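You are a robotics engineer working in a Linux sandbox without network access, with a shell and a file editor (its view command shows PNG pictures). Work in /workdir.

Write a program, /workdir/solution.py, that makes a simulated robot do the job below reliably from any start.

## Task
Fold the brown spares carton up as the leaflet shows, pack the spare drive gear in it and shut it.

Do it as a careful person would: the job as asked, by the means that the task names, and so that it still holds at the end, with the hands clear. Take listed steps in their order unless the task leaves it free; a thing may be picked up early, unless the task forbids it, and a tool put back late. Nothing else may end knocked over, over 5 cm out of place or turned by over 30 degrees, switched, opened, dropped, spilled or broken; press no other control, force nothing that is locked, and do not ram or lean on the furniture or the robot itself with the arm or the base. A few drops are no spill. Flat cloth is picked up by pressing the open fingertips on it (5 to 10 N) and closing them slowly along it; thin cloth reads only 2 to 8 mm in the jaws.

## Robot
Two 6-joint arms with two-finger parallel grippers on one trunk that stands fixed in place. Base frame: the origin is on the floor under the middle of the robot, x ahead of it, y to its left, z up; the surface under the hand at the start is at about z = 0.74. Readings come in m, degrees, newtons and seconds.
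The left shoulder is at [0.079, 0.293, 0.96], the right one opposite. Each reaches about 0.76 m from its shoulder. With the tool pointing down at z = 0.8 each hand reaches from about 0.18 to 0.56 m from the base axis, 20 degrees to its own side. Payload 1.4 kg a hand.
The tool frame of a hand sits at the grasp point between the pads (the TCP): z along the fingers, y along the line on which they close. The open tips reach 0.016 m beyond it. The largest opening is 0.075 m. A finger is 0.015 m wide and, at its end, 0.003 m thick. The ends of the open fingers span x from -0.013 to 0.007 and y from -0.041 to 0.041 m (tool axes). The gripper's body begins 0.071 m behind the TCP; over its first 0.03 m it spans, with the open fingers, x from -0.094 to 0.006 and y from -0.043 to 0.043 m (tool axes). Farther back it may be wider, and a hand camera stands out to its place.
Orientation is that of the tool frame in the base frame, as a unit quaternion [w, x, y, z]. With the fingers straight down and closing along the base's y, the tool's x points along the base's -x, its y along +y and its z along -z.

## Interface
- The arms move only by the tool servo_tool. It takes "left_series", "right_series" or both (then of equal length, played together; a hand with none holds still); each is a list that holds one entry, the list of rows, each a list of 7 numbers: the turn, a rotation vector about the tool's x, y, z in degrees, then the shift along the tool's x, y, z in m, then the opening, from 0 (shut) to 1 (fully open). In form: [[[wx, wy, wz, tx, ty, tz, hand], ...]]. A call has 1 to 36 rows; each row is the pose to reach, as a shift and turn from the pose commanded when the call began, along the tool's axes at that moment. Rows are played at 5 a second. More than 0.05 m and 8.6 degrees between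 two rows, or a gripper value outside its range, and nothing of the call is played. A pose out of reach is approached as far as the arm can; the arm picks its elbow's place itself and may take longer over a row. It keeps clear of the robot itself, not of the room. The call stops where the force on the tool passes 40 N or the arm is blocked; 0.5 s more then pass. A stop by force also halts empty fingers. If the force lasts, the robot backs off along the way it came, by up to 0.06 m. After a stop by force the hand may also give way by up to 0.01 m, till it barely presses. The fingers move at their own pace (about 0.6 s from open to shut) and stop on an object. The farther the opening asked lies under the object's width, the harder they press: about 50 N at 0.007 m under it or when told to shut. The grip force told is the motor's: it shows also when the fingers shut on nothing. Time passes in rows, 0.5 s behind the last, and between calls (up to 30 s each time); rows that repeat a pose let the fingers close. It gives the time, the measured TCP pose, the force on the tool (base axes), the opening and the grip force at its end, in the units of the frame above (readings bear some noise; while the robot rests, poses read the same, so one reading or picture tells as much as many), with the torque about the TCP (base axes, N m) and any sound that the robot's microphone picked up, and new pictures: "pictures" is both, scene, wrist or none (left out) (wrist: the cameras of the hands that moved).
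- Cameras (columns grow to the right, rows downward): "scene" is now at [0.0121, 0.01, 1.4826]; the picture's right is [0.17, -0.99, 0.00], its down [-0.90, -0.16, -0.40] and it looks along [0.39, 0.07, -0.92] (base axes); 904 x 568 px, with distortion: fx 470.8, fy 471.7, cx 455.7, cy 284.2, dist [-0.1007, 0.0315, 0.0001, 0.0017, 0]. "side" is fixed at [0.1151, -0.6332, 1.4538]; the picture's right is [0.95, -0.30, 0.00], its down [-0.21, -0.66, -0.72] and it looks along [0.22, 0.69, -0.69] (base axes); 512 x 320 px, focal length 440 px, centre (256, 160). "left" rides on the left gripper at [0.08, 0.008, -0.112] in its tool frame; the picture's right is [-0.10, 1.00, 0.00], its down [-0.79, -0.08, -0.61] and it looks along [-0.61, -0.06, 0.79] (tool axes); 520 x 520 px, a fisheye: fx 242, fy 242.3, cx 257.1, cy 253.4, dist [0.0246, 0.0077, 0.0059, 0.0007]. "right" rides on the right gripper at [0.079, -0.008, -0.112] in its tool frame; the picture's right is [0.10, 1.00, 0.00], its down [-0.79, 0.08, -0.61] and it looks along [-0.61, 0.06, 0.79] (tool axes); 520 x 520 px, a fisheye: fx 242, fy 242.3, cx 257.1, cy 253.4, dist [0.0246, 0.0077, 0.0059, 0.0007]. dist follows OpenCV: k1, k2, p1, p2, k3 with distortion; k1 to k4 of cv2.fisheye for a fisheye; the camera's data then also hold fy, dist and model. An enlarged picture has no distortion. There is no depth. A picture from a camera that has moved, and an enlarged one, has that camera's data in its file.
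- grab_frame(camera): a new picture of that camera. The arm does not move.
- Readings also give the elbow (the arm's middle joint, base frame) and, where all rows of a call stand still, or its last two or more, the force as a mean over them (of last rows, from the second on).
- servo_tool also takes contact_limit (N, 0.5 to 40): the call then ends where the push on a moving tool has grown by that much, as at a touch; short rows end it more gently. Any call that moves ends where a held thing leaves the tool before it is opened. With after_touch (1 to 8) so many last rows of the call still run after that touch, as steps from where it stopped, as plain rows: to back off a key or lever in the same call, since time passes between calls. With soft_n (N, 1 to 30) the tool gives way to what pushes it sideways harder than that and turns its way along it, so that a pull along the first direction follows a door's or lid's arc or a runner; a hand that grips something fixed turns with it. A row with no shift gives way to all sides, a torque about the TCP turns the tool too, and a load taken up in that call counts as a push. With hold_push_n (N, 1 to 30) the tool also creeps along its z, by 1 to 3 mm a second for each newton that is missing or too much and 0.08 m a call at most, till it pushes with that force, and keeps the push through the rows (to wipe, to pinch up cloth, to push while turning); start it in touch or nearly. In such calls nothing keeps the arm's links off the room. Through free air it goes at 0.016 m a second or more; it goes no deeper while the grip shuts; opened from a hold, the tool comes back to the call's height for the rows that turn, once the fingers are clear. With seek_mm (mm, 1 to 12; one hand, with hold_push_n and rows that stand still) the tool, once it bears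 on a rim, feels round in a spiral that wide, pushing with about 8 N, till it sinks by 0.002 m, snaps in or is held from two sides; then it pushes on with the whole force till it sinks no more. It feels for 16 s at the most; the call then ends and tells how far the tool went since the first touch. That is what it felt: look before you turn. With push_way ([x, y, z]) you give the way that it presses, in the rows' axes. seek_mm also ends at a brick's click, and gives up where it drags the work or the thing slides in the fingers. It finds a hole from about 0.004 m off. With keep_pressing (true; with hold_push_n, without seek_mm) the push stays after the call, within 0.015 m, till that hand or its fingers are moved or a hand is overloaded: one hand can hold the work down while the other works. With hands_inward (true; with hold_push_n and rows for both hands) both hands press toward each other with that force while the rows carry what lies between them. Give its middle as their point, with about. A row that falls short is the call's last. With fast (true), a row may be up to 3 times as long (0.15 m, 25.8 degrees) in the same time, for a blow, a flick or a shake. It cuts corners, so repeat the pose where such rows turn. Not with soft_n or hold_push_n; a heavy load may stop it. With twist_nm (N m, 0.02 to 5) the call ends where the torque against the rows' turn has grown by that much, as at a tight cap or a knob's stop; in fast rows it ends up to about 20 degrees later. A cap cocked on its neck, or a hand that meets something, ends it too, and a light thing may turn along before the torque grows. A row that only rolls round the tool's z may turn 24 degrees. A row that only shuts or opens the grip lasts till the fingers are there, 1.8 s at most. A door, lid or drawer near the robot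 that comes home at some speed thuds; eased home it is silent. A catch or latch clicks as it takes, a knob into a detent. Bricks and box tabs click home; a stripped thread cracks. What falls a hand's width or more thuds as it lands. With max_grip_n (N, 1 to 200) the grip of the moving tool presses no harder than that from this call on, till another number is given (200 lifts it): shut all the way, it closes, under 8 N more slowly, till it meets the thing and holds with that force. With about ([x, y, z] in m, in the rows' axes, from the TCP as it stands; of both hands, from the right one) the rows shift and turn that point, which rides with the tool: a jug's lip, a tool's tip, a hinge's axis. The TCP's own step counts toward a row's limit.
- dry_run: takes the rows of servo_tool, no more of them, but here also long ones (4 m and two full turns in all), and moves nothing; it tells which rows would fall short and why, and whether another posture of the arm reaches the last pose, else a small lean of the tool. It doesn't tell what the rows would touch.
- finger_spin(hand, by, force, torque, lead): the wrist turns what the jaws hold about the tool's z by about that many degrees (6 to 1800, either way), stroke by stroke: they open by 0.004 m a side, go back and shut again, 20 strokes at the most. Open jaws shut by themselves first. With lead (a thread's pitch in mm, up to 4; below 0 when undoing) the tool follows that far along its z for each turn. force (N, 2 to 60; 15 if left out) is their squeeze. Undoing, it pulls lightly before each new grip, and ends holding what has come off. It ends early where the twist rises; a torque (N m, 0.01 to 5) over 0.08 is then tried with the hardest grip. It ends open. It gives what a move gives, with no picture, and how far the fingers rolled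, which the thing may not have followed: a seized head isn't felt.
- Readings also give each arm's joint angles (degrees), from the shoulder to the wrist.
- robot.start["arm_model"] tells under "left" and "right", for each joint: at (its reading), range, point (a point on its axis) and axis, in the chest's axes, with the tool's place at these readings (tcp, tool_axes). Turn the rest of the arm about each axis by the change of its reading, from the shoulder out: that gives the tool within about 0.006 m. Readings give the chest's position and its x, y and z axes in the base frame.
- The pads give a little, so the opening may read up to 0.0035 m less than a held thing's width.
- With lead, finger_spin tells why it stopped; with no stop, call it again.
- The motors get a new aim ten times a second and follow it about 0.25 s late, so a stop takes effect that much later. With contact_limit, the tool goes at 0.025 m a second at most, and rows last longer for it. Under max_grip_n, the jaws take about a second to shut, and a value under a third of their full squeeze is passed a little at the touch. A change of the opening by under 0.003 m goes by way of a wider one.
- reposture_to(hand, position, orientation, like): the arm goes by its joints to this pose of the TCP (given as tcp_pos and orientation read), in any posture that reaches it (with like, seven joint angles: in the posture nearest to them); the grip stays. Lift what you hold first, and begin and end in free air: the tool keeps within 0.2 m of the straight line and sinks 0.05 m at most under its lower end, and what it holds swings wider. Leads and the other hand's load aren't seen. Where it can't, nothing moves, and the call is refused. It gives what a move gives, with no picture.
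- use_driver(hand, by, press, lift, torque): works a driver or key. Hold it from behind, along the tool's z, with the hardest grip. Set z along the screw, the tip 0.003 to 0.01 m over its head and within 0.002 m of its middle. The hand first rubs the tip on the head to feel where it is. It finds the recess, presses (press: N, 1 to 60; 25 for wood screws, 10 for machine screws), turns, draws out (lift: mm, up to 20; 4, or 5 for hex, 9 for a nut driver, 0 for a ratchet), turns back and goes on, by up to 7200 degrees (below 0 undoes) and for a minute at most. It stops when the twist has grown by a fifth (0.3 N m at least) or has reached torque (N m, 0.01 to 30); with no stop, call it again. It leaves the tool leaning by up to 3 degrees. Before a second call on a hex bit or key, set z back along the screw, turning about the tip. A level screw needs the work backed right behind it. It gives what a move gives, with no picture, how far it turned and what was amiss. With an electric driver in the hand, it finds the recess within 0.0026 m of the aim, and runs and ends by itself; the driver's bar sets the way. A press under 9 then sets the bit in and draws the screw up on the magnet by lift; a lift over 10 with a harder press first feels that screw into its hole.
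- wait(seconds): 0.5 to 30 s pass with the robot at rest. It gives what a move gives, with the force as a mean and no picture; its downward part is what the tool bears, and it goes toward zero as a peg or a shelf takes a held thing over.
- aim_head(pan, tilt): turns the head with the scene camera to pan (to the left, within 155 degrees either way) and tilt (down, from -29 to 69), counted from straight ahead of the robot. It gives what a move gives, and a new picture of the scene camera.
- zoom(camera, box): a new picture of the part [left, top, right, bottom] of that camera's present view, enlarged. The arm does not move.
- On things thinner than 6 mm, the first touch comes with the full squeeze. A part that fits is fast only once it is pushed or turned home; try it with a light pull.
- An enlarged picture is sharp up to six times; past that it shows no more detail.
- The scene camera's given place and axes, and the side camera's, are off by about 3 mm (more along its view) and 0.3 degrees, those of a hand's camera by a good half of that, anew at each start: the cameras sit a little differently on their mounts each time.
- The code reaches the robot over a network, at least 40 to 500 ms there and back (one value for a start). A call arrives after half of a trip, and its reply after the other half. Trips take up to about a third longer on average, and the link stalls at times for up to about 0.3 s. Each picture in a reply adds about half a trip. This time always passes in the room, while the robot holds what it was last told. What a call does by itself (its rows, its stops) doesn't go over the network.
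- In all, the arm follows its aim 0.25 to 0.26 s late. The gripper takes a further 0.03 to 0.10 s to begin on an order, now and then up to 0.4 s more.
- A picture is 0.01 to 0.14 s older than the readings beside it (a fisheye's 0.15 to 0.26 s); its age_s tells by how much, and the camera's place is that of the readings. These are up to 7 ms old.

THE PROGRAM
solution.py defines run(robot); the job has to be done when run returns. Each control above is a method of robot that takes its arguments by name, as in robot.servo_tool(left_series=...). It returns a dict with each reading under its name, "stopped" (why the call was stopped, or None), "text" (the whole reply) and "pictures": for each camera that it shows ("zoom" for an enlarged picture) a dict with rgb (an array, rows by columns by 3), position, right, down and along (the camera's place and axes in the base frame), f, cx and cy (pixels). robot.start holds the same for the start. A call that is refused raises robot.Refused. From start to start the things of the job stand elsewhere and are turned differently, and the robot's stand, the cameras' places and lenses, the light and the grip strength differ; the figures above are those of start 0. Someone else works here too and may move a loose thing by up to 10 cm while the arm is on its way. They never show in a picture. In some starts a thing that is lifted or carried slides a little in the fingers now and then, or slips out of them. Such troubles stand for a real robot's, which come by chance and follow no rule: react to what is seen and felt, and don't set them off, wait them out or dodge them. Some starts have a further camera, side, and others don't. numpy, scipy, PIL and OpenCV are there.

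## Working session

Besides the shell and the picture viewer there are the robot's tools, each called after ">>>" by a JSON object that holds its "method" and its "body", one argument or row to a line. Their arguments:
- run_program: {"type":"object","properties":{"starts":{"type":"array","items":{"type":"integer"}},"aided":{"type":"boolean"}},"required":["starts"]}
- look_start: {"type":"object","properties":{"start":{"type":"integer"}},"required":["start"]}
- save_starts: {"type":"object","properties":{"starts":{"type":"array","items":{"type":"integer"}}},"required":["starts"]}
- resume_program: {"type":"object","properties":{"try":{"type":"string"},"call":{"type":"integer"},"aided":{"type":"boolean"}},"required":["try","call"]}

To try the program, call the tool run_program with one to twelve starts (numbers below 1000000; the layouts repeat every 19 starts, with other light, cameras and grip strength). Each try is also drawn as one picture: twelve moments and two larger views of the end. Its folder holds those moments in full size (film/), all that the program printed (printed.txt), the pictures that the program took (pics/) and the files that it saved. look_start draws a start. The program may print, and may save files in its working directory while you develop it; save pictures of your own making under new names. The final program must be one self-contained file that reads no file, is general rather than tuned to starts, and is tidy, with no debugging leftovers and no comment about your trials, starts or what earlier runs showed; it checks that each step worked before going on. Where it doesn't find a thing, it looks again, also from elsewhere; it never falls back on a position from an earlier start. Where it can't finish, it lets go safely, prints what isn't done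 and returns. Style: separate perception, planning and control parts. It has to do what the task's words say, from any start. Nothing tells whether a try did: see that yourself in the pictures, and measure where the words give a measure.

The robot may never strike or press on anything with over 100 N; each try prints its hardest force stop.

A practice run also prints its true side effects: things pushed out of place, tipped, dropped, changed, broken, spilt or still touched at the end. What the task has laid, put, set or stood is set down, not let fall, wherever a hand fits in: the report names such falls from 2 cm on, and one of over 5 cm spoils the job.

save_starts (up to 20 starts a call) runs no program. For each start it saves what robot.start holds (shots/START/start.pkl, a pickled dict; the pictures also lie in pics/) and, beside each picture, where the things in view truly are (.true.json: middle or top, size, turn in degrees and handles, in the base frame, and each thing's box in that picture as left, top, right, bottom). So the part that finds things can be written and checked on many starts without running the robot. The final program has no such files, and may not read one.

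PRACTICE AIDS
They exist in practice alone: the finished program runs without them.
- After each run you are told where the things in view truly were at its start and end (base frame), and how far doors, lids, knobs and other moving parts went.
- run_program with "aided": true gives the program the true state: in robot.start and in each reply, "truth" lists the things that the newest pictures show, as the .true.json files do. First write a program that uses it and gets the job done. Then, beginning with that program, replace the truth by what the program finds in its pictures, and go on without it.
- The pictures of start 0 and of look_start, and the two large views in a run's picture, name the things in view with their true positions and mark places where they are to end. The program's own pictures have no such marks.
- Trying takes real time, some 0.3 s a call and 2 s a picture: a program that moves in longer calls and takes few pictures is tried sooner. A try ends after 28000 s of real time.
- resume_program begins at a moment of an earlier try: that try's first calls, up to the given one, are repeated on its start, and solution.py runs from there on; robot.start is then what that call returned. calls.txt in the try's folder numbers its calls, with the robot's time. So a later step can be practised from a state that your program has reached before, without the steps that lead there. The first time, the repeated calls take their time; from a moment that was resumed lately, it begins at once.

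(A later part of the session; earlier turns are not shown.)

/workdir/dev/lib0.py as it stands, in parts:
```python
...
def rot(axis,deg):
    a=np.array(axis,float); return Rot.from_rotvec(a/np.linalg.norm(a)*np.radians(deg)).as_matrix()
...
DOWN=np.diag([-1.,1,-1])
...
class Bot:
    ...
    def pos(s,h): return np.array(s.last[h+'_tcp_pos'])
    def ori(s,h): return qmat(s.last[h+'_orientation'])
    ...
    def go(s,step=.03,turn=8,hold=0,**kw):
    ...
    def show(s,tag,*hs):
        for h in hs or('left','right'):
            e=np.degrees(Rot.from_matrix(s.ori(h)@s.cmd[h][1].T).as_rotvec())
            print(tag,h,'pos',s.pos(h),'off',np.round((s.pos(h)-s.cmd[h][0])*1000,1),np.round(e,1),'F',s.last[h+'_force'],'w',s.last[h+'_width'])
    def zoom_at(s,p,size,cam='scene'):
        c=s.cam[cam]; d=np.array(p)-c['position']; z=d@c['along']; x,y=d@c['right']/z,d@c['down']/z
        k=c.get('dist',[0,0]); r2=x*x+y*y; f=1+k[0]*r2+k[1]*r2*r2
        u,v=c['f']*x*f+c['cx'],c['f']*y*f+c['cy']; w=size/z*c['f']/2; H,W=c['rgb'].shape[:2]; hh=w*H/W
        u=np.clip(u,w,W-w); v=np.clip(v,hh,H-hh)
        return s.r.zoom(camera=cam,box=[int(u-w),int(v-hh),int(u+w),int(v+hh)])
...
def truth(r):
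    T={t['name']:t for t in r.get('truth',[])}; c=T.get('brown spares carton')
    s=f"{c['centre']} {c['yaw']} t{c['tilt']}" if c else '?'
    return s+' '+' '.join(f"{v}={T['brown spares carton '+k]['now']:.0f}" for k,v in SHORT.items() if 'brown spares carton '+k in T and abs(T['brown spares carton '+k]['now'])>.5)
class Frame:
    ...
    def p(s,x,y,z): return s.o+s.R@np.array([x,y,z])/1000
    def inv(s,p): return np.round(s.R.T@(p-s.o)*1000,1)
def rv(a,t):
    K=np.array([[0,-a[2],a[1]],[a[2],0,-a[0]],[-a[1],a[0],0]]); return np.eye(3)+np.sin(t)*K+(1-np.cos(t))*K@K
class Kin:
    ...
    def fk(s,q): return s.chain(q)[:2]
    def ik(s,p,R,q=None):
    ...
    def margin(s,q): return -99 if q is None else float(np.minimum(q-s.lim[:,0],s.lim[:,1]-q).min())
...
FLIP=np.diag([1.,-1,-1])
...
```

View /workdir/pics/ov.png

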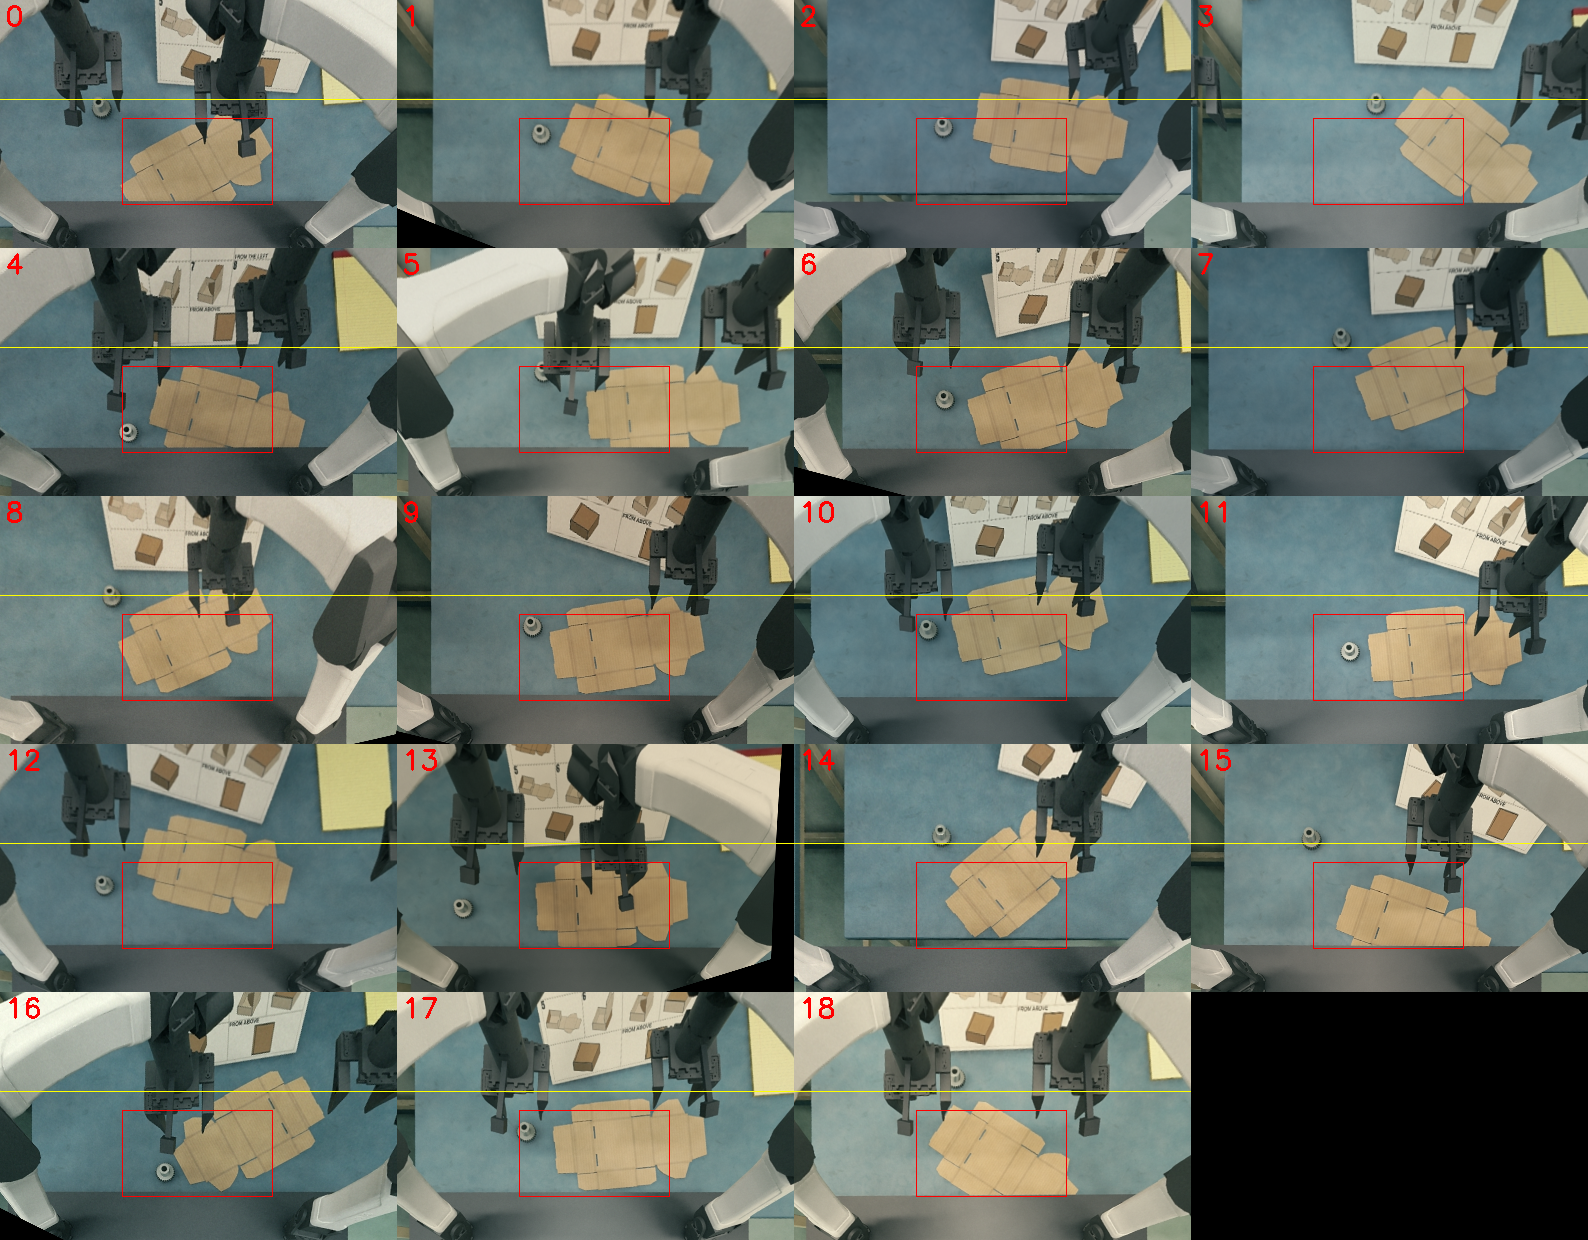

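```bash
cd /workdir; cat >> dev/lib0.py <<'E'
def att(cam,lx=0,ly=0):
    up=np.array([np.tan(np.radians(lx)),np.tan(np.radians(ly)),1]); up/=np.linalg.norm(up); a=np.cross(Z,up); n=np.linalg.norm(a)
    return (rv(a/n,np.arcsin(n)) if n>1e-9 else np.eye(3))@rot(Z,cam)@FLIP
def cs(a): return np.cos(np.radians(a)),np.sin(np.radians(a))
def wp(C,xyz,A,w,f,tx=0.):
    "pose with the tip of finger f (+1/-1/0) at xyz (carton mm), opening w mm"
    R=C.R@A; return (C.p(*xyz)-R@np.array([tx,f*w/2,16])/1000,R,w/75)
def tipat(b,C,h,f,tx=0.): return C.inv(b.pos(h)+b.ori(h)@np.array([tx,f*b.last[h+'_width']*500,16])/1000)
E
cat > dev/e8.py <<'E'
def run(robot):
    b=Bot(robot); b.cam=dict(robot.start['pictures']); C=Frame(robot.start)
    b.swing('left',[.3,.25,.93],DOWN,1)
    A=att(0,8,25)
    b.swing('right',*wp(C,(15,50,70),A,0,0)); b.go(right=[wp(C,(15,50,12),A,0,0)]); b.touch('right',4); b.go(right=[(b.cmd['right'][0]+.008*C.R@A[:,2],None,0)],hold=1); b.show('hold','right')
    C=Frame(robot.grab_frame(camera='scene'))
    for s in(-1,1):
        A=att(-90,12*s,-18); f=-s; y=-25
        P=lambda x,z,w=75:wp(C,(s*x,y,z),A,w,f,5)
        arc=lambda a,r:P(76.5+r*cs(a)[0],1.5+r*cs(a)[1])
        def say(t): print(t,tipat(b,C,'left',f,5),b.last['left_force'],truth(b.last))
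        b.swing('left',*P(138,80)); b.go(left=[P(138,10)]); b.touch('left',3,step=.0015); say('touch'); z0=tipat(b,C,'left',f,5)[2]
        b.go(left=[P(105,z0-1)],step=.006,hold=1); say('push')
        b.go(left=[P(104,z0+3),P(102,z0+15),P(97,z0+30)]); say('lift')
        b.go(left=[P(142,z0+25),P(142,z0+3)]); say('off')
        for a in((90,130,150,170) if s<0 else (180,)):
            b.go(left=([arc(6,50)] if a in(90,180) else [])+[arc(t,42 if t<100 else 36) for t in list(range(20 if a in(90,180) else 50,a,15))+[a]],step=.008,hold=2); say(a)
            b.go(left=[arc(t,42) for t in range(a-15,40,-15)]+[P(125,35)],step=.015); say('back')
        b.go(left=[P(125,90)])
    b.go(left=[wp(C,(0,-130,130),att(-90,0,-18),75,0)],pictures='both'); b.zoom_at(C.p(0,0,20),.4); say('end')
E
cat dev/lib0.py dev/e8.py > solution.py
```

```text
(no output)
```

>>> {"method": "run_program", "body": {
  "starts": [13],
  "aided": true
}}

```text
start 13: the program ran to its end; ended at 113 s after 70 calls; force stops 0; side effects: spares carton is still touched; picture: runs/015_start13/film.png
truly, at the start (base frame, m): brown spares carton middle [0.319, -0.048, 0.741], turned -177.0 degrees; spare drive gear middle [0.301, 0.349, 0.759], turned 88.0 degrees; brown spares carton inside top [0.319, -0.05, 0.743], turned -177.0 degrees; brown spares carton right side middle [0.215, -0.054, 0.741], turned to -0.0 degrees (shut 90.0, open 0.0); brown spares carton back wall middle [0.323, -0.137, 0.741], turned to -0.0 degrees (shut 90.0, open 0.0); brown spares carton right back ear middle [0.22, -0.141, 0.741], turned to 0.0 degrees (shut 90.0, open 0.0); brown spares carton front wall middle [0.314, 0.041, 0.741], turned to -0.0 degrees (shut 90.0, open 0.0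); brown spares carton right front ear middle [0.211, 0.034, 0.741], turned to -0.0 degrees (shut 90.0, open 0.0); brown spares carton wall top middle [0.313, 0.072, 0.741], turned to -0.0 degrees (shut 90.0, open 0.0); brown spares carton inner wall middle [0.311, 0.102, 0.741], turned to -0.0 degrees (shut 90.0, open 0.0); brown spares carton left side middle [0.423, -0.043, 0.741], turned to -0.0 degrees (shut 90.0, open 0.0); brown spares carton lid middle [0.328, -0.221, 0.741], turned to -0.0 degrees (shut 90.0, open 0.0); brown spares carton left back ear middle [0.427, -0.13, 0.741], turned to 0.0 degrees (shut 90.0, open 0.0); brown spares carton right lid wing middle [0.236, -0.229, 0.741], turned to 0.0 degrees (shut 90.0, open 0.0); brown spares carton left front ear middle [0.418, 0.045, 0.741], turned to -0.0 degrees (shut 90.0, open 0.0); brown spares carton left lid wing middle [0.42, -0.219, 0.741], turned to 0.0 degrees (shut 90.0, open 0.0)
truly, at the end (base frame, m): brown spares carton middle [0.315, -0.032, 0.741], turned -176.0 degrees; spare drive gear middle [0.301, 0.349, 0.759], turned 88.0 degrees; brown spares carton inside top [0.315, -0.034, 0.743], turned -176.0 degrees; brown spares carton back wall middle [0.321, -0.121, 0.742], turned to 0.3 degrees (shut 90.0, open 0.0); brown spares carton right back ear middle [0.217, -0.126, 0.742], turned to 1.5 degrees (shut 90.0, open 0.0); brown spares carton right side middle [0.211, -0.039, 0.742], turned to 0.1 degrees (shut 90.0, open 0.0); brown spares carton lid middle [0.327, -0.205, 0.742], turned to -0.2 degrees (shut 90.0, open 0.0); brown spares carton left back ear middle [0.425, -0.113, 0.742], turned to 1.2 degrees (shut 90.0, open 0.0); brown spares carton left side middle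 [0.419, -0.025, 0.742], turned to 0.1 degrees (shut 90.0, open 0.0); brown spares carton right lid wing middle [0.235, -0.214, 0.742], turned to 0.0 degrees (shut 90.0, open 0.0); brown spares carton inner wall middle [0.305, 0.118, 0.742], turned to -0.1 degrees (shut 90.0, open 0.0); brown spares carton wall top middle [0.307, 0.088, 0.742], turned to -0.1 degrees (shut 90.0, open 0.0); brown spares carton front wall middle [0.309, 0.057, 0.742], turned to 0.1 degrees (shut 90.0, open 0.0); brown spares carton left lid wing middle [0.419, -0.202, 0.742], turned to -0.0 degrees (shut 90.0, open 0.0); brown spares carton left front ear middle [0.413, 0.062, 0.742], turned to -0.1 degrees (shut 90.0, open 0.0); brown spares carton right front ear middle [0.206, 0.048, 0.742], turned to -0.0 degrees (shut 90.0, open 0.0)
truly, parts that move: brown spares carton right side turns from 90 (shut) to 0 (open) degrees: -0 at the start, -0 to 0.1 on the way, 0.1 at the end; brown spares carton back wall turns from 90 (shut) to 0 (open) degrees: -0 at the start, -0 to 0.4 on the way, 0.3 at the end; brown spares carton right back ear turns from 90 (shut) to 0 (open) degrees: 0 at the start, 0 to 1.6 on the way, 1.5 at the end; brown spares carton front wall turns from 90 (shut) to 0 (open) degrees: -0 at the start, -0 to 0.1 on the way, 0.1 at the end; brown spares carton right front ear turns from 90 (shut) to 0 (open) degrees: -0 at the start, -0 to -0 on the way, -0 at the end; brown spares carton wall top turns from 90 (shut) to 0 (open) degrees: -0 at the start, -0.2 to -0 on the way, -0.1 at the end; brown spares carton inner wall turns from 90 (shut) to 0 (open) degrees: -0 at the start, -0.1 to -0 on the way, -0.1 at the end; brown spares carton left side turns from 90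 (shut) to 0 (open) degrees: -0 at the start, -0 to 0.1 on the way, 0.1 at the end
hold right pos [ 0.3038 -0.0971  0.7582] off [-2.  5.  9.] [2.4 1.3 0. ] F [1.4, -7.8, 23.6] w 0.0
touch [-137.5  -24.7    4.5] [3.0, -2.0, 6.7] [0.318, -0.037, 0.741] -178.0 t0 
push [-124.7  -21.8    5.5] [6.6, -1.6, 2.1] [0.318, -0.036, 0.741] -178.0 t0 
lift [-99.7 -26.1  31.5] [4.4, -4.1, -1.1] [0.315, -0.034, 0.741] -176.0 t0 LBE=1 RBE=2
off [-142.1  -26.9    7.9] [-0.4, -0.5, 2.8] [0.315, -0.034, 0.741] -176.0 t0 LBE=1 RBE=2
90 [-76.1 -25.7  41.2] [3.7, -1.5, -0.7] [0.315, -0.034, 0.741] -176.0 t0 LBE=1 RBE=2
back [-125.9  -25.7   34.4] [-6.1, 4.4, 1.0] [0.315, -0.034, 0.741] -176.0 t0 LBE=1 RBE=2
130 [-53.5 -26.3  28.4] [3.7, -3.3, -0.7] [0.315, -0.034, 0.741] -176.0 t0 LBE=1 RBE=2
back [-125.5  -24.2   34.6] [-7.9, 4.3, 1.3] [0.315, -0.033, 0.741] -176.0 t0 LBE=1 RBE=2
150 [-43.6 -25.5  18.1] [3.8, -2.4, -0.7] [0.315, -0.033, 0.741] -176.0 t0 LBE=1 RBE=2
back [-124.7  -24.4   35.2] [-6.8, 4.2, 0.8] [0.315, -0.033, 0.741] -176.0 t0 LBE=1 RBE=2
170 [-40.3 -24.9   8.2] [3.0, -1.5, 2.1] [0.315, -0.033, 0.741] -176.0 t0 LBE=1 RBE=2
back [-124.9  -26.7   35.2] [-8.0, 4.5, 0.1] [0.315, -0.033, 0.741] -176.0 t0 LBE=1 RBE=2
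NOTE ['left hand out of reach, approached as far as the arm can: row 4 (row 4: the arm would meet the other arm; shor']
NOTE ['left hand out of reach, approached as far as the arm can: row 1 (row 1: the arm would meet the other arm; shor']
touch [  2.1 -12.   58.9] [0.5, 0.0, 0.8] [0.315, -0.032, 0.741] -176.0 t0 LBE=1 RBE=2
push [105.5 -26.6  59.8] [2.0, -3.9, -0.8] [0.315, -0.032, 0.741] -176.0 t0 LBE=1 RBE=2
lift [ 96.2 -26.   91. ] [-0.6, -0.6, -1.4] [0.315, -0.032, 0.741] -176.0 t0 LBE=1 RBE=2
NOTE ["left hand out of reach, approached as far as the arm can: row 2 (row 2: the arm would meet the robot's body; s"]
off [136.  -26.3  86.5] [2.0, -2.8, 0.2] [0.315, -0.032, 0.741] -176.0 t0 LBE=1 RBE=2
NOTE ["left hand out of reach, approached as far as the arm can: row 1 (row 1: the arm would meet the robot's body; s"]
180 [135.6 -26.5  86.6] [0.1, -0.7, -1.5] [0.315, -0.032, 0.741] -176.0 t0 LBE=1 RBE=2
NOTE ["left hand out of reach, approached as far as the arm can: row 18 (row 18: the arm would meet the robot's body;"]
back [110.7 -25.7  30.8] [1.3, -0.5, -1.6] [0.315, -0.032, 0.741] -176.0 t0 LBE=1 RBE=2
NOTE ["left hand out of reach, approached as far as the arm can: row 1 (row 1: the arm would meet the robot's body; s"]
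end [  35.8 -134.8  129. ] [-4.5, 1.2, 0.0] [0.315, -0.032, 0.741] -176.0 t0 LBE=1 RBE=2
```

```bash
cd /workdir; cat > dev/e9.py <<'E'
def run(robot):
    b=Bot(robot); rng=np.random.default_rng(1); K={h:Kin(robot.start,h) for h in('left','right')}; data=[]
    def pick(h):
        s=1 if h=='left' else -1
        while 1:
            p=np.array([rng.uniform(.26,.36),rng.uniform(.08,.16) if s>0 else rng.uniform(-.26,-.16),rng.uniform(.83,.87)])
            R=att(180-s*rng.uniform(-60,130),rng.uniform(-25,20),s*rng.uniform(0,35)); q=K[h].ik(p,R)
            if K[h].margin(q)>8: return q
    def move(qs,pic=True):
        q0={h:K[h].ik(*b.cmd[h][:2],b.q(h)) for h in K}; n=int(max(np.abs(qs[h]-q0[h]).max() for h in K)/6.5)+1
        r=b.go(**{h:[(*K[h].fk(q0[h]+(qs[h]-q0[h])*i/n),.6) for i in range(1,n+1)] for h in K},step=.048,turn=8.5,hold=1 if pic else 0,**({'pictures':'wrist'} if pic else {}))
        if pic: data.append({k:v for k,v in r.items() if k!='text'})
    for i in range(12):
        qs={h:pick(h) for h in K}; move(qs)
        if i in(2,6):
            for s in(1,-1): move({h:qs[h]+s*4 for h in K},False); move(qs)
    pickle.dump((robot.start,data),open('data.pkl','wb'))
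E
cat dev/lib0.py dev/e9.py > solution.py
```

```text
(no output)
```

>>> {"method": "run_program", "body": {
  "starts": [13,8,17],
  "aided": true
}}

```text
start 13: the program ran to its end; ended at 63 s after 20 calls; force stops 0; side effects: none; picture: runs/016_start13/film.png
truly, at the start (base frame, m): brown spares carton middle [0.319, -0.048, 0.741], turned -177.0 degrees; spare drive gear middle [0.301, 0.349, 0.759], turned 88.0 degrees; brown spares carton inside top [0.319, -0.05, 0.743], turned -177.0 degrees; brown spares carton right side middle [0.215, -0.054, 0.741], turned to -0.0 degrees (shut 90.0, open 0.0); brown spares carton back wall middle [0.323, -0.137, 0.741], turned to -0.0 degrees (shut 90.0, open 0.0); brown spares carton right back ear middle [0.22, -0.141, 0.741], turned to 0.0 degrees (shut 90.0, open 0.0); brown spares carton front wall middle [0.314, 0.041, 0.741], turned to -0.0 degrees (shut 90.0, open 0.0); brown spares carton right front ear middle [0.211, 0.034, 0.741], turned to -0.0 degrees (shut 90.0, open 0.0); brown spares carton wall top middle [0.313, 0.072, 0.741], turned to -0.0 degrees (shut 90.0, open 0.0); brown spares carton inner wall middle [0.311, 0.102, 0.741], turned to -0.0 degrees (shut 90.0, open 0.0); brown spares carton left side middle [0.423, -0.043, 0.741], turned to -0.0 degrees (shut 90.0, open 0.0); brown spares carton lid middle [0.328, -0.221, 0.741], turned to -0.0 degrees (shut 90.0, open 0.0); brown spares carton left back ear middle [0.427, -0.13, 0.741], turned to 0.0 degrees (shut 90.0, open 0.0); brown spares carton right lid wing middle [0.236, -0.229, 0.741], turned to 0.0 degrees (shut 90.0, open 0.0); brown spares carton left front ear middle [0.418, 0.045, 0.741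], turned to -0.0 degrees (shut 90.0, open 0.0); brown spares carton left lid wing middle [0.42, -0.219, 0.741], turned to 0.0 degrees (shut 90.0, open 0.0)
truly, at the end (base frame, m): brown spares carton middle [0.319, -0.048, 0.741], turned -177.0 degrees; spare drive gear middle [0.301, 0.349, 0.759], turned 88.0 degrees; brown spares carton inside top [0.319, -0.05, 0.743], turned -177.0 degrees; brown spares carton lid middle [0.328, -0.221, 0.741], turned to -0.0 degrees (shut 90.0, open 0.0); brown spares carton back wall middle [0.323, -0.137, 0.741], turned to -0.0 degrees (shut 90.0, open 0.0); brown spares carton lid flap middle [0.332, -0.3, 0.741], turned to -0.0 degrees (shut 90.0, open 0.0); brown spares carton left lid wing middle [0.42, -0.219, 0.741], turned to 0.0 degrees (shut 90.0, open 0.0); brown spares carton right lid wing middle [0.236, -0.229, 0.741], turned to 0.0 degrees (shut 90.0, open 0.0); brown spares carton inner wall middle [0.311, 0.102, 0.741], turned to -0.0 degrees (shut 90.0, open 0.0); brown spares carton wall top middle [0.313, 0.072, 0.741], turned to -0.0 degrees (shut 90.0, open 0.0); brown spares carton left back ear middle [0.427, -0.13, 0.741], turned to 0.0 degrees (shut 90.0, open 0.0); brown spares carton right back ear middle [0.22, -0.141, 0.741], turned to 0.0 degrees (shut 90.0, open 0.0); brown spares carton front wall middle [0.314, 0.041, 0.741], turned to -0.0 degrees (shut 90.0, open 0.0); brown spares carton left front ear middle [0.418, 0.045, 0.741], turned to -0.0 degrees (shut 90.0, open 0.0); brown spares carton left side middle [0.423, -0.043, 0.741], turned to -0.0 degrees (shut 90.0, open 0.0); brown spares carton right side middle [0.215, -0.054, 0.741], turned to -0.0 degrees (shut 90.0, open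 0.0)
truly, parts that move: brown spares carton right side turns from 90 (shut) to 0 (open) degrees: -0 at the start, -0 to -0 on the way, -0 at the end; brown spares carton back wall turns from 90 (shut) to 0 (open) degrees: -0 at the start, -0 to -0 on the way, -0 at the end; brown spares carton right back ear turns from 90 (shut) to 0 (open) degrees: 0 at the start, 0 to 0 on the way, 0 at the end; brown spares carton front wall turns from 90 (shut) to 0 (open) degrees: -0 at the start, -0 to -0 on the way, -0 at the end; brown spares carton right front ear turns from 90 (shut) to 0 (open) degrees: -0 at the start, -0 to -0 on the way, -0 at the end; brown spares carton wall top turns from 90 (shut) to 0 (open) degrees: -0 at the start, -0 to -0 on the way, -0 at the end; brown spares carton inner wall turns from 90 (shut) to 0 (open) degrees: -0 at the start, -0 to -0 on the way, -0 at the end; brown spares carton left side turns from 90 (shut) to 0 (open) degrees: -0 at the start, -0 to -0 on the way, -0 at the end

start 8: the program ran to its end; ended at 60 s after 20 calls; force stops 0; side effects: none; picture: runs/016_start8/film.png
truly, at the start (base frame, m): brown spares carton middle [0.36, -0.005, 0.741], turned -156.0 degrees; spare drive gear middle [0.487, 0.202, 0.759], turned -17.0 degrees; brown spares carton inside top [0.361, -0.007, 0.743], turned -156.0 degrees; brown spares carton right back ear middle [0.3, -0.127, 0.741], turned to 0.0 degrees (shut 90.0, open 0.0); brown spares carton back wall middle [0.396, -0.087, 0.741], turned to -0.0 degrees (shut 90.0, open 0.0); brown spares carton right side middle [0.265, -0.047, 0.741], turned to -0.0 degrees (shut 90.0, open 0.0); brown spares carton right lid wing middle [0.346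, -0.203, 0.741], turned to 0.0 degrees (shut 90.0, open 0.0); brown spares carton lid middle [0.43, -0.164, 0.741], turned to -0.0 degrees (shut 90.0, open 0.0); brown spares carton right front ear middle [0.23, 0.034, 0.741], turned to -0.0 degrees (shut 90.0, open 0.0); brown spares carton front wall middle [0.324, 0.077, 0.741], turned to -0.0 degrees (shut 90.0, open 0.0); brown spares carton left back ear middle [0.491, -0.044, 0.741], turned to 0.0 degrees (shut 90.0, open 0.0); brown spares carton left side middle [0.456, 0.037, 0.741], turned to -0.0 degrees (shut 90.0, open 0.0); brown spares carton wall top middle [0.312, 0.105, 0.741], turned to -0.0 degrees (shut 90.0, open 0.0); brown spares carton left lid wing middle [0.515, -0.13, 0.741], turned to 0.0 degrees (shut 90.0, open 0.0); brown spares carton lid flap middle [0.461, -0.236, 0.741], turned to -0.0 degrees (shut 90.0, open 0.0); brown spares carton inner wall middle [0.3, 0.133, 0.741], turned to -0.0 degrees (shut 90.0, open 0.0)
truly, at the end (base frame, m): brown spares carton middle [0.36, -0.005, 0.741], turned -156.0 degrees; spare drive gear middle [0.487, 0.202, 0.759], turned -17.0 degrees; brown spares carton inside top [0.361, -0.007, 0.743], turned -156.0 degrees; brown spares carton right lid wing middle [0.346, -0.203, 0.741], turned to 0.0 degrees (shut 90.0, open 0.0); brown spares carton right back ear middle [0.3, -0.127, 0.741], turned to 0.0 degrees (shut 90.0, open 0.0); brown spares carton inner wall middle [0.3, 0.133, 0.741], turned to -0.0 degrees (shut 90.0, open 0.0); brown spares carton wall top middle [0.312, 0.105, 0.741], turned to -0.0 degrees (shut 90.0, open 0.0); brown spares carton left front ear middle [0.42, 0.117, 0.741], turned to -0.0 degrees (shut 90.0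, open 0.0); brown spares carton front wall middle [0.324, 0.077, 0.741], turned to -0.0 degrees (shut 90.0, open 0.0); brown spares carton lid middle [0.43, -0.164, 0.741], turned to -0.0 degrees (shut 90.0, open 0.0); brown spares carton lid flap middle [0.461, -0.236, 0.741], turned to -0.0 degrees (shut 90.0, open 0.0); brown spares carton back wall middle [0.396, -0.087, 0.741], turned to -0.0 degrees (shut 90.0, open 0.0); brown spares carton left side middle [0.456, 0.037, 0.741], turned to -0.0 degrees (shut 90.0, open 0.0); brown spares carton right side middle [0.265, -0.047, 0.741], turned to -0.0 degrees (shut 90.0, open 0.0); brown spares carton right front ear middle [0.23, 0.034, 0.741], turned to -0.0 degrees (shut 90.0, open 0.0); brown spares carton left lid wing middle [0.515, -0.13, 0.741], turned to 0.0 degrees (shut 90.0, open 0.0)
truly, parts that move: brown spares carton right back ear turns from 90 (shut) to 0 (open) degrees: 0 at the start, 0 to 0 on the way, 0 at the end; brown spares carton back wall turns from 90 (shut) to 0 (open) degrees: -0 at the start, -0 to -0 on the way, -0 at the end; brown spares carton right side turns from 90 (shut) to 0 (open) degrees: -0 at the start, -0 to -0 on the way, -0 at the end; brown spares carton right lid wing turns from 90 (shut) to 0 (open) degrees: 0 at the start, 0 to 0 on the way, 0 at the end; brown spares carton lid turns from 90 (shut) to 0 (open) degrees: -0 at the start, -0 to -0 on the way, -0 at the end; brown spares carton right front ear turns from 90 (shut) to 0 (open) degrees: -0 at the start, -0 to -0 on the way, -0 at the end; brown spares carton front wall turns from 90 (shut) to 0 (open) degrees: -0 at the start, -0 to -0 on the way, -0 at the end; brown spares carton left back ear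 turns from 90 (shut) to 0 (open) degrees: 0 at the start, 0 to 0 on the way, 0 at the end

start 17: the program ran to its end; ended at 54 s after 20 calls; force stops 0; side effects: none; picture: runs/016_start17/film.png
truly, at the start (base frame, m): brown spares carton middle [0.334, -0.105, 0.741], turned -175.0 degrees; spare drive gear middle [0.37, 0.158, 0.759], turned 106.0 degrees; brown spares carton inside top [0.335, -0.107, 0.743], turned -175.0 degrees; brown spares carton back wall middle [0.343, -0.194, 0.741], turned to -0.0 degrees (shut 90.0, open 0.0); brown spares carton lid middle [0.35, -0.278, 0.741], turned to -0.0 degrees (shut 90.0, open 0.0); brown spares carton inner wall middle [0.32, 0.045, 0.741], turned to -0.0 degrees (shut 90.0, open 0.0); brown spares carton right back ear middle [0.239, -0.202, 0.741], turned to 0.0 degrees (shut 90.0, open 0.0); brown spares carton wall top middle [0.323, 0.015, 0.741], turned to -0.0 degrees (shut 90.0, open 0.0); brown spares carton left back ear middle [0.446, -0.183, 0.741], turned to 0.0 degrees (shut 90.0, open 0.0); brown spares carton right lid wing middle [0.259, -0.289, 0.741], turned to 0.0 degrees (shut 90.0, open 0.0); brown spares carton left lid wing middle [0.442, -0.272, 0.741], turned to 0.0 degrees (shut 90.0, open 0.0); brown spares carton front wall middle [0.326, -0.016, 0.741], turned to -0.0 degrees (shut 90.0, open 0.0); brown spares carton right side middle [0.231, -0.115, 0.741], turned to -0.0 degrees (shut 90.0, open 0.0); brown spares carton left side middle [0.438, -0.095, 0.741], turned to -0.0 degrees (shut 90.0, open 0.0); brown spares carton lid flap middle [0.358, -0.356, 0.741], turned to -0.0 degrees (shut 90.0, open 0.0); brown spares carton right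 front ear middle [0.223, -0.027, 0.741], turned to -0.0 degrees (shut 90.0, open 0.0)
truly, at the end (base frame, m): brown spares carton middle [0.334, -0.105, 0.741], turned -175.0 degrees; spare drive gear middle [0.37, 0.158, 0.759], turned 106.0 degrees; brown spares carton inside top [0.335, -0.107, 0.743], turned -175.0 degrees; brown spares carton back wall middle [0.343, -0.194, 0.741], turned to -0.0 degrees (shut 90.0, open 0.0); brown spares carton lid middle [0.35, -0.278, 0.741], turned to -0.0 degrees (shut 90.0, open 0.0); brown spares carton right back ear middle [0.239, -0.202, 0.741], turned to 0.0 degrees (shut 90.0, open 0.0); brown spares carton right lid wing middle [0.259, -0.289, 0.741], turned to 0.0 degrees (shut 90.0, open 0.0); brown spares carton left back ear middle [0.446, -0.183, 0.741], turned to 0.0 degrees (shut 90.0, open 0.0); brown spares carton inner wall middle [0.32, 0.045, 0.741], turned to -0.0 degrees (shut 90.0, open 0.0); brown spares carton left lid wing middle [0.442, -0.272, 0.741], turned to 0.0 degrees (shut 90.0, open 0.0); brown spares carton right side middle [0.231, -0.115, 0.741], turned to -0.0 degrees (shut 90.0, open 0.0); brown spares carton lid flap middle [0.358, -0.356, 0.741], turned to -0.0 degrees (shut 90.0, open 0.0); brown spares carton wall top middle [0.323, 0.015, 0.741], turned to -0.0 degrees (shut 90.0, open 0.0); brown spares carton left side middle [0.438, -0.095, 0.741], turned to -0.0 degrees (shut 90.0, open 0.0); brown spares carton front wall middle [0.326, -0.016, 0.741], turned to -0.0 degrees (shut 90.0, open 0.0); brown spares carton left front ear middle [0.43, -0.008, 0.741], turned to -0.0 degrees (shut 90.0, open 0.0)
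truly, parts that move: brown spares carton back wall turns from 90 (shut) to 0 (open) degrees: -0 at the start, -0 to -0 on the way, -0 at the end; brown spares carton lid turns from 90 (shut) to 0 (open) degrees: -0 at the start, -0 to -0 on the way, -0 at the end; brown spares carton inner wall turns from 90 (shut) to 0 (open) degrees: -0 at the start, -0 to -0 on the way, -0 at the end; brown spares carton right back ear turns from 90 (shut) to 0 (open) degrees: 0 at the start, 0 to 0 on the way, 0 at the end; brown spares carton wall top turns from 90 (shut) to 0 (open) degrees: -0 at the start, -0 to -0 on the way, -0 at the end; brown spares carton left back ear turns from 90 (shut) to 0 (open) degrees: 0 at the start, 0 to 0 on the way, 0 at the end; brown spares carton right lid wing turns from 90 (shut) to 0 (open) degrees: 0 at the start, 0 to 0 on the way, 0 at the end; brown spares carton left lid wing turns from 90 (shut) to 0 (open) degrees: 0 at the start, 0 to 0 on the way, 0 at the end
```

```bash
cd /workdir; ls -l --time-style=full-iso runs/01[678]*/data.pkl runs/01[678]*/solution.py runs/01[678]*/film.png
```

```text
-rw-r--r-- 1 agent agent 29709682 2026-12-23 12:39:05.785900706 +0000 runs/016_start13/data.pkl
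-rw-r--r-- 1 agent agent  1363016 1970-01-01 00:00:00.000000000 +0000 runs/016_start13/film.png
-rw-r--r-- 1 agent agent     8664 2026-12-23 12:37:48.227400836 +0000 runs/016_start13/solution.py
-rw-r--r-- 1 agent agent 29709296 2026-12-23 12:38:59.805900454 +0000 runs/016_start17/data.pkl
-rw-r--r-- 1 agent agent  1343706 1970-01-01 00:00:00.000000000 +0000 runs/016_start17/film.png
-rw-r--r-- 1 agent agent     8664 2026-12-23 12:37:46.747781018 +0000 runs/016_start17/solution.py
-rw-r--r-- 1 agent agent 29709048 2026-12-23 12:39:06.769900747 +0000 runs/016_start8/data.pkl
-rw-r--r-- 1 agent agent  1370740 1970-01-01 00:00:00.000000000 +0000 runs/016_start8/film.png
-rw-r--r-- 1 agent agent     8664 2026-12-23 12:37:49.185262951 +0000 runs/016_start8/solution.py
```

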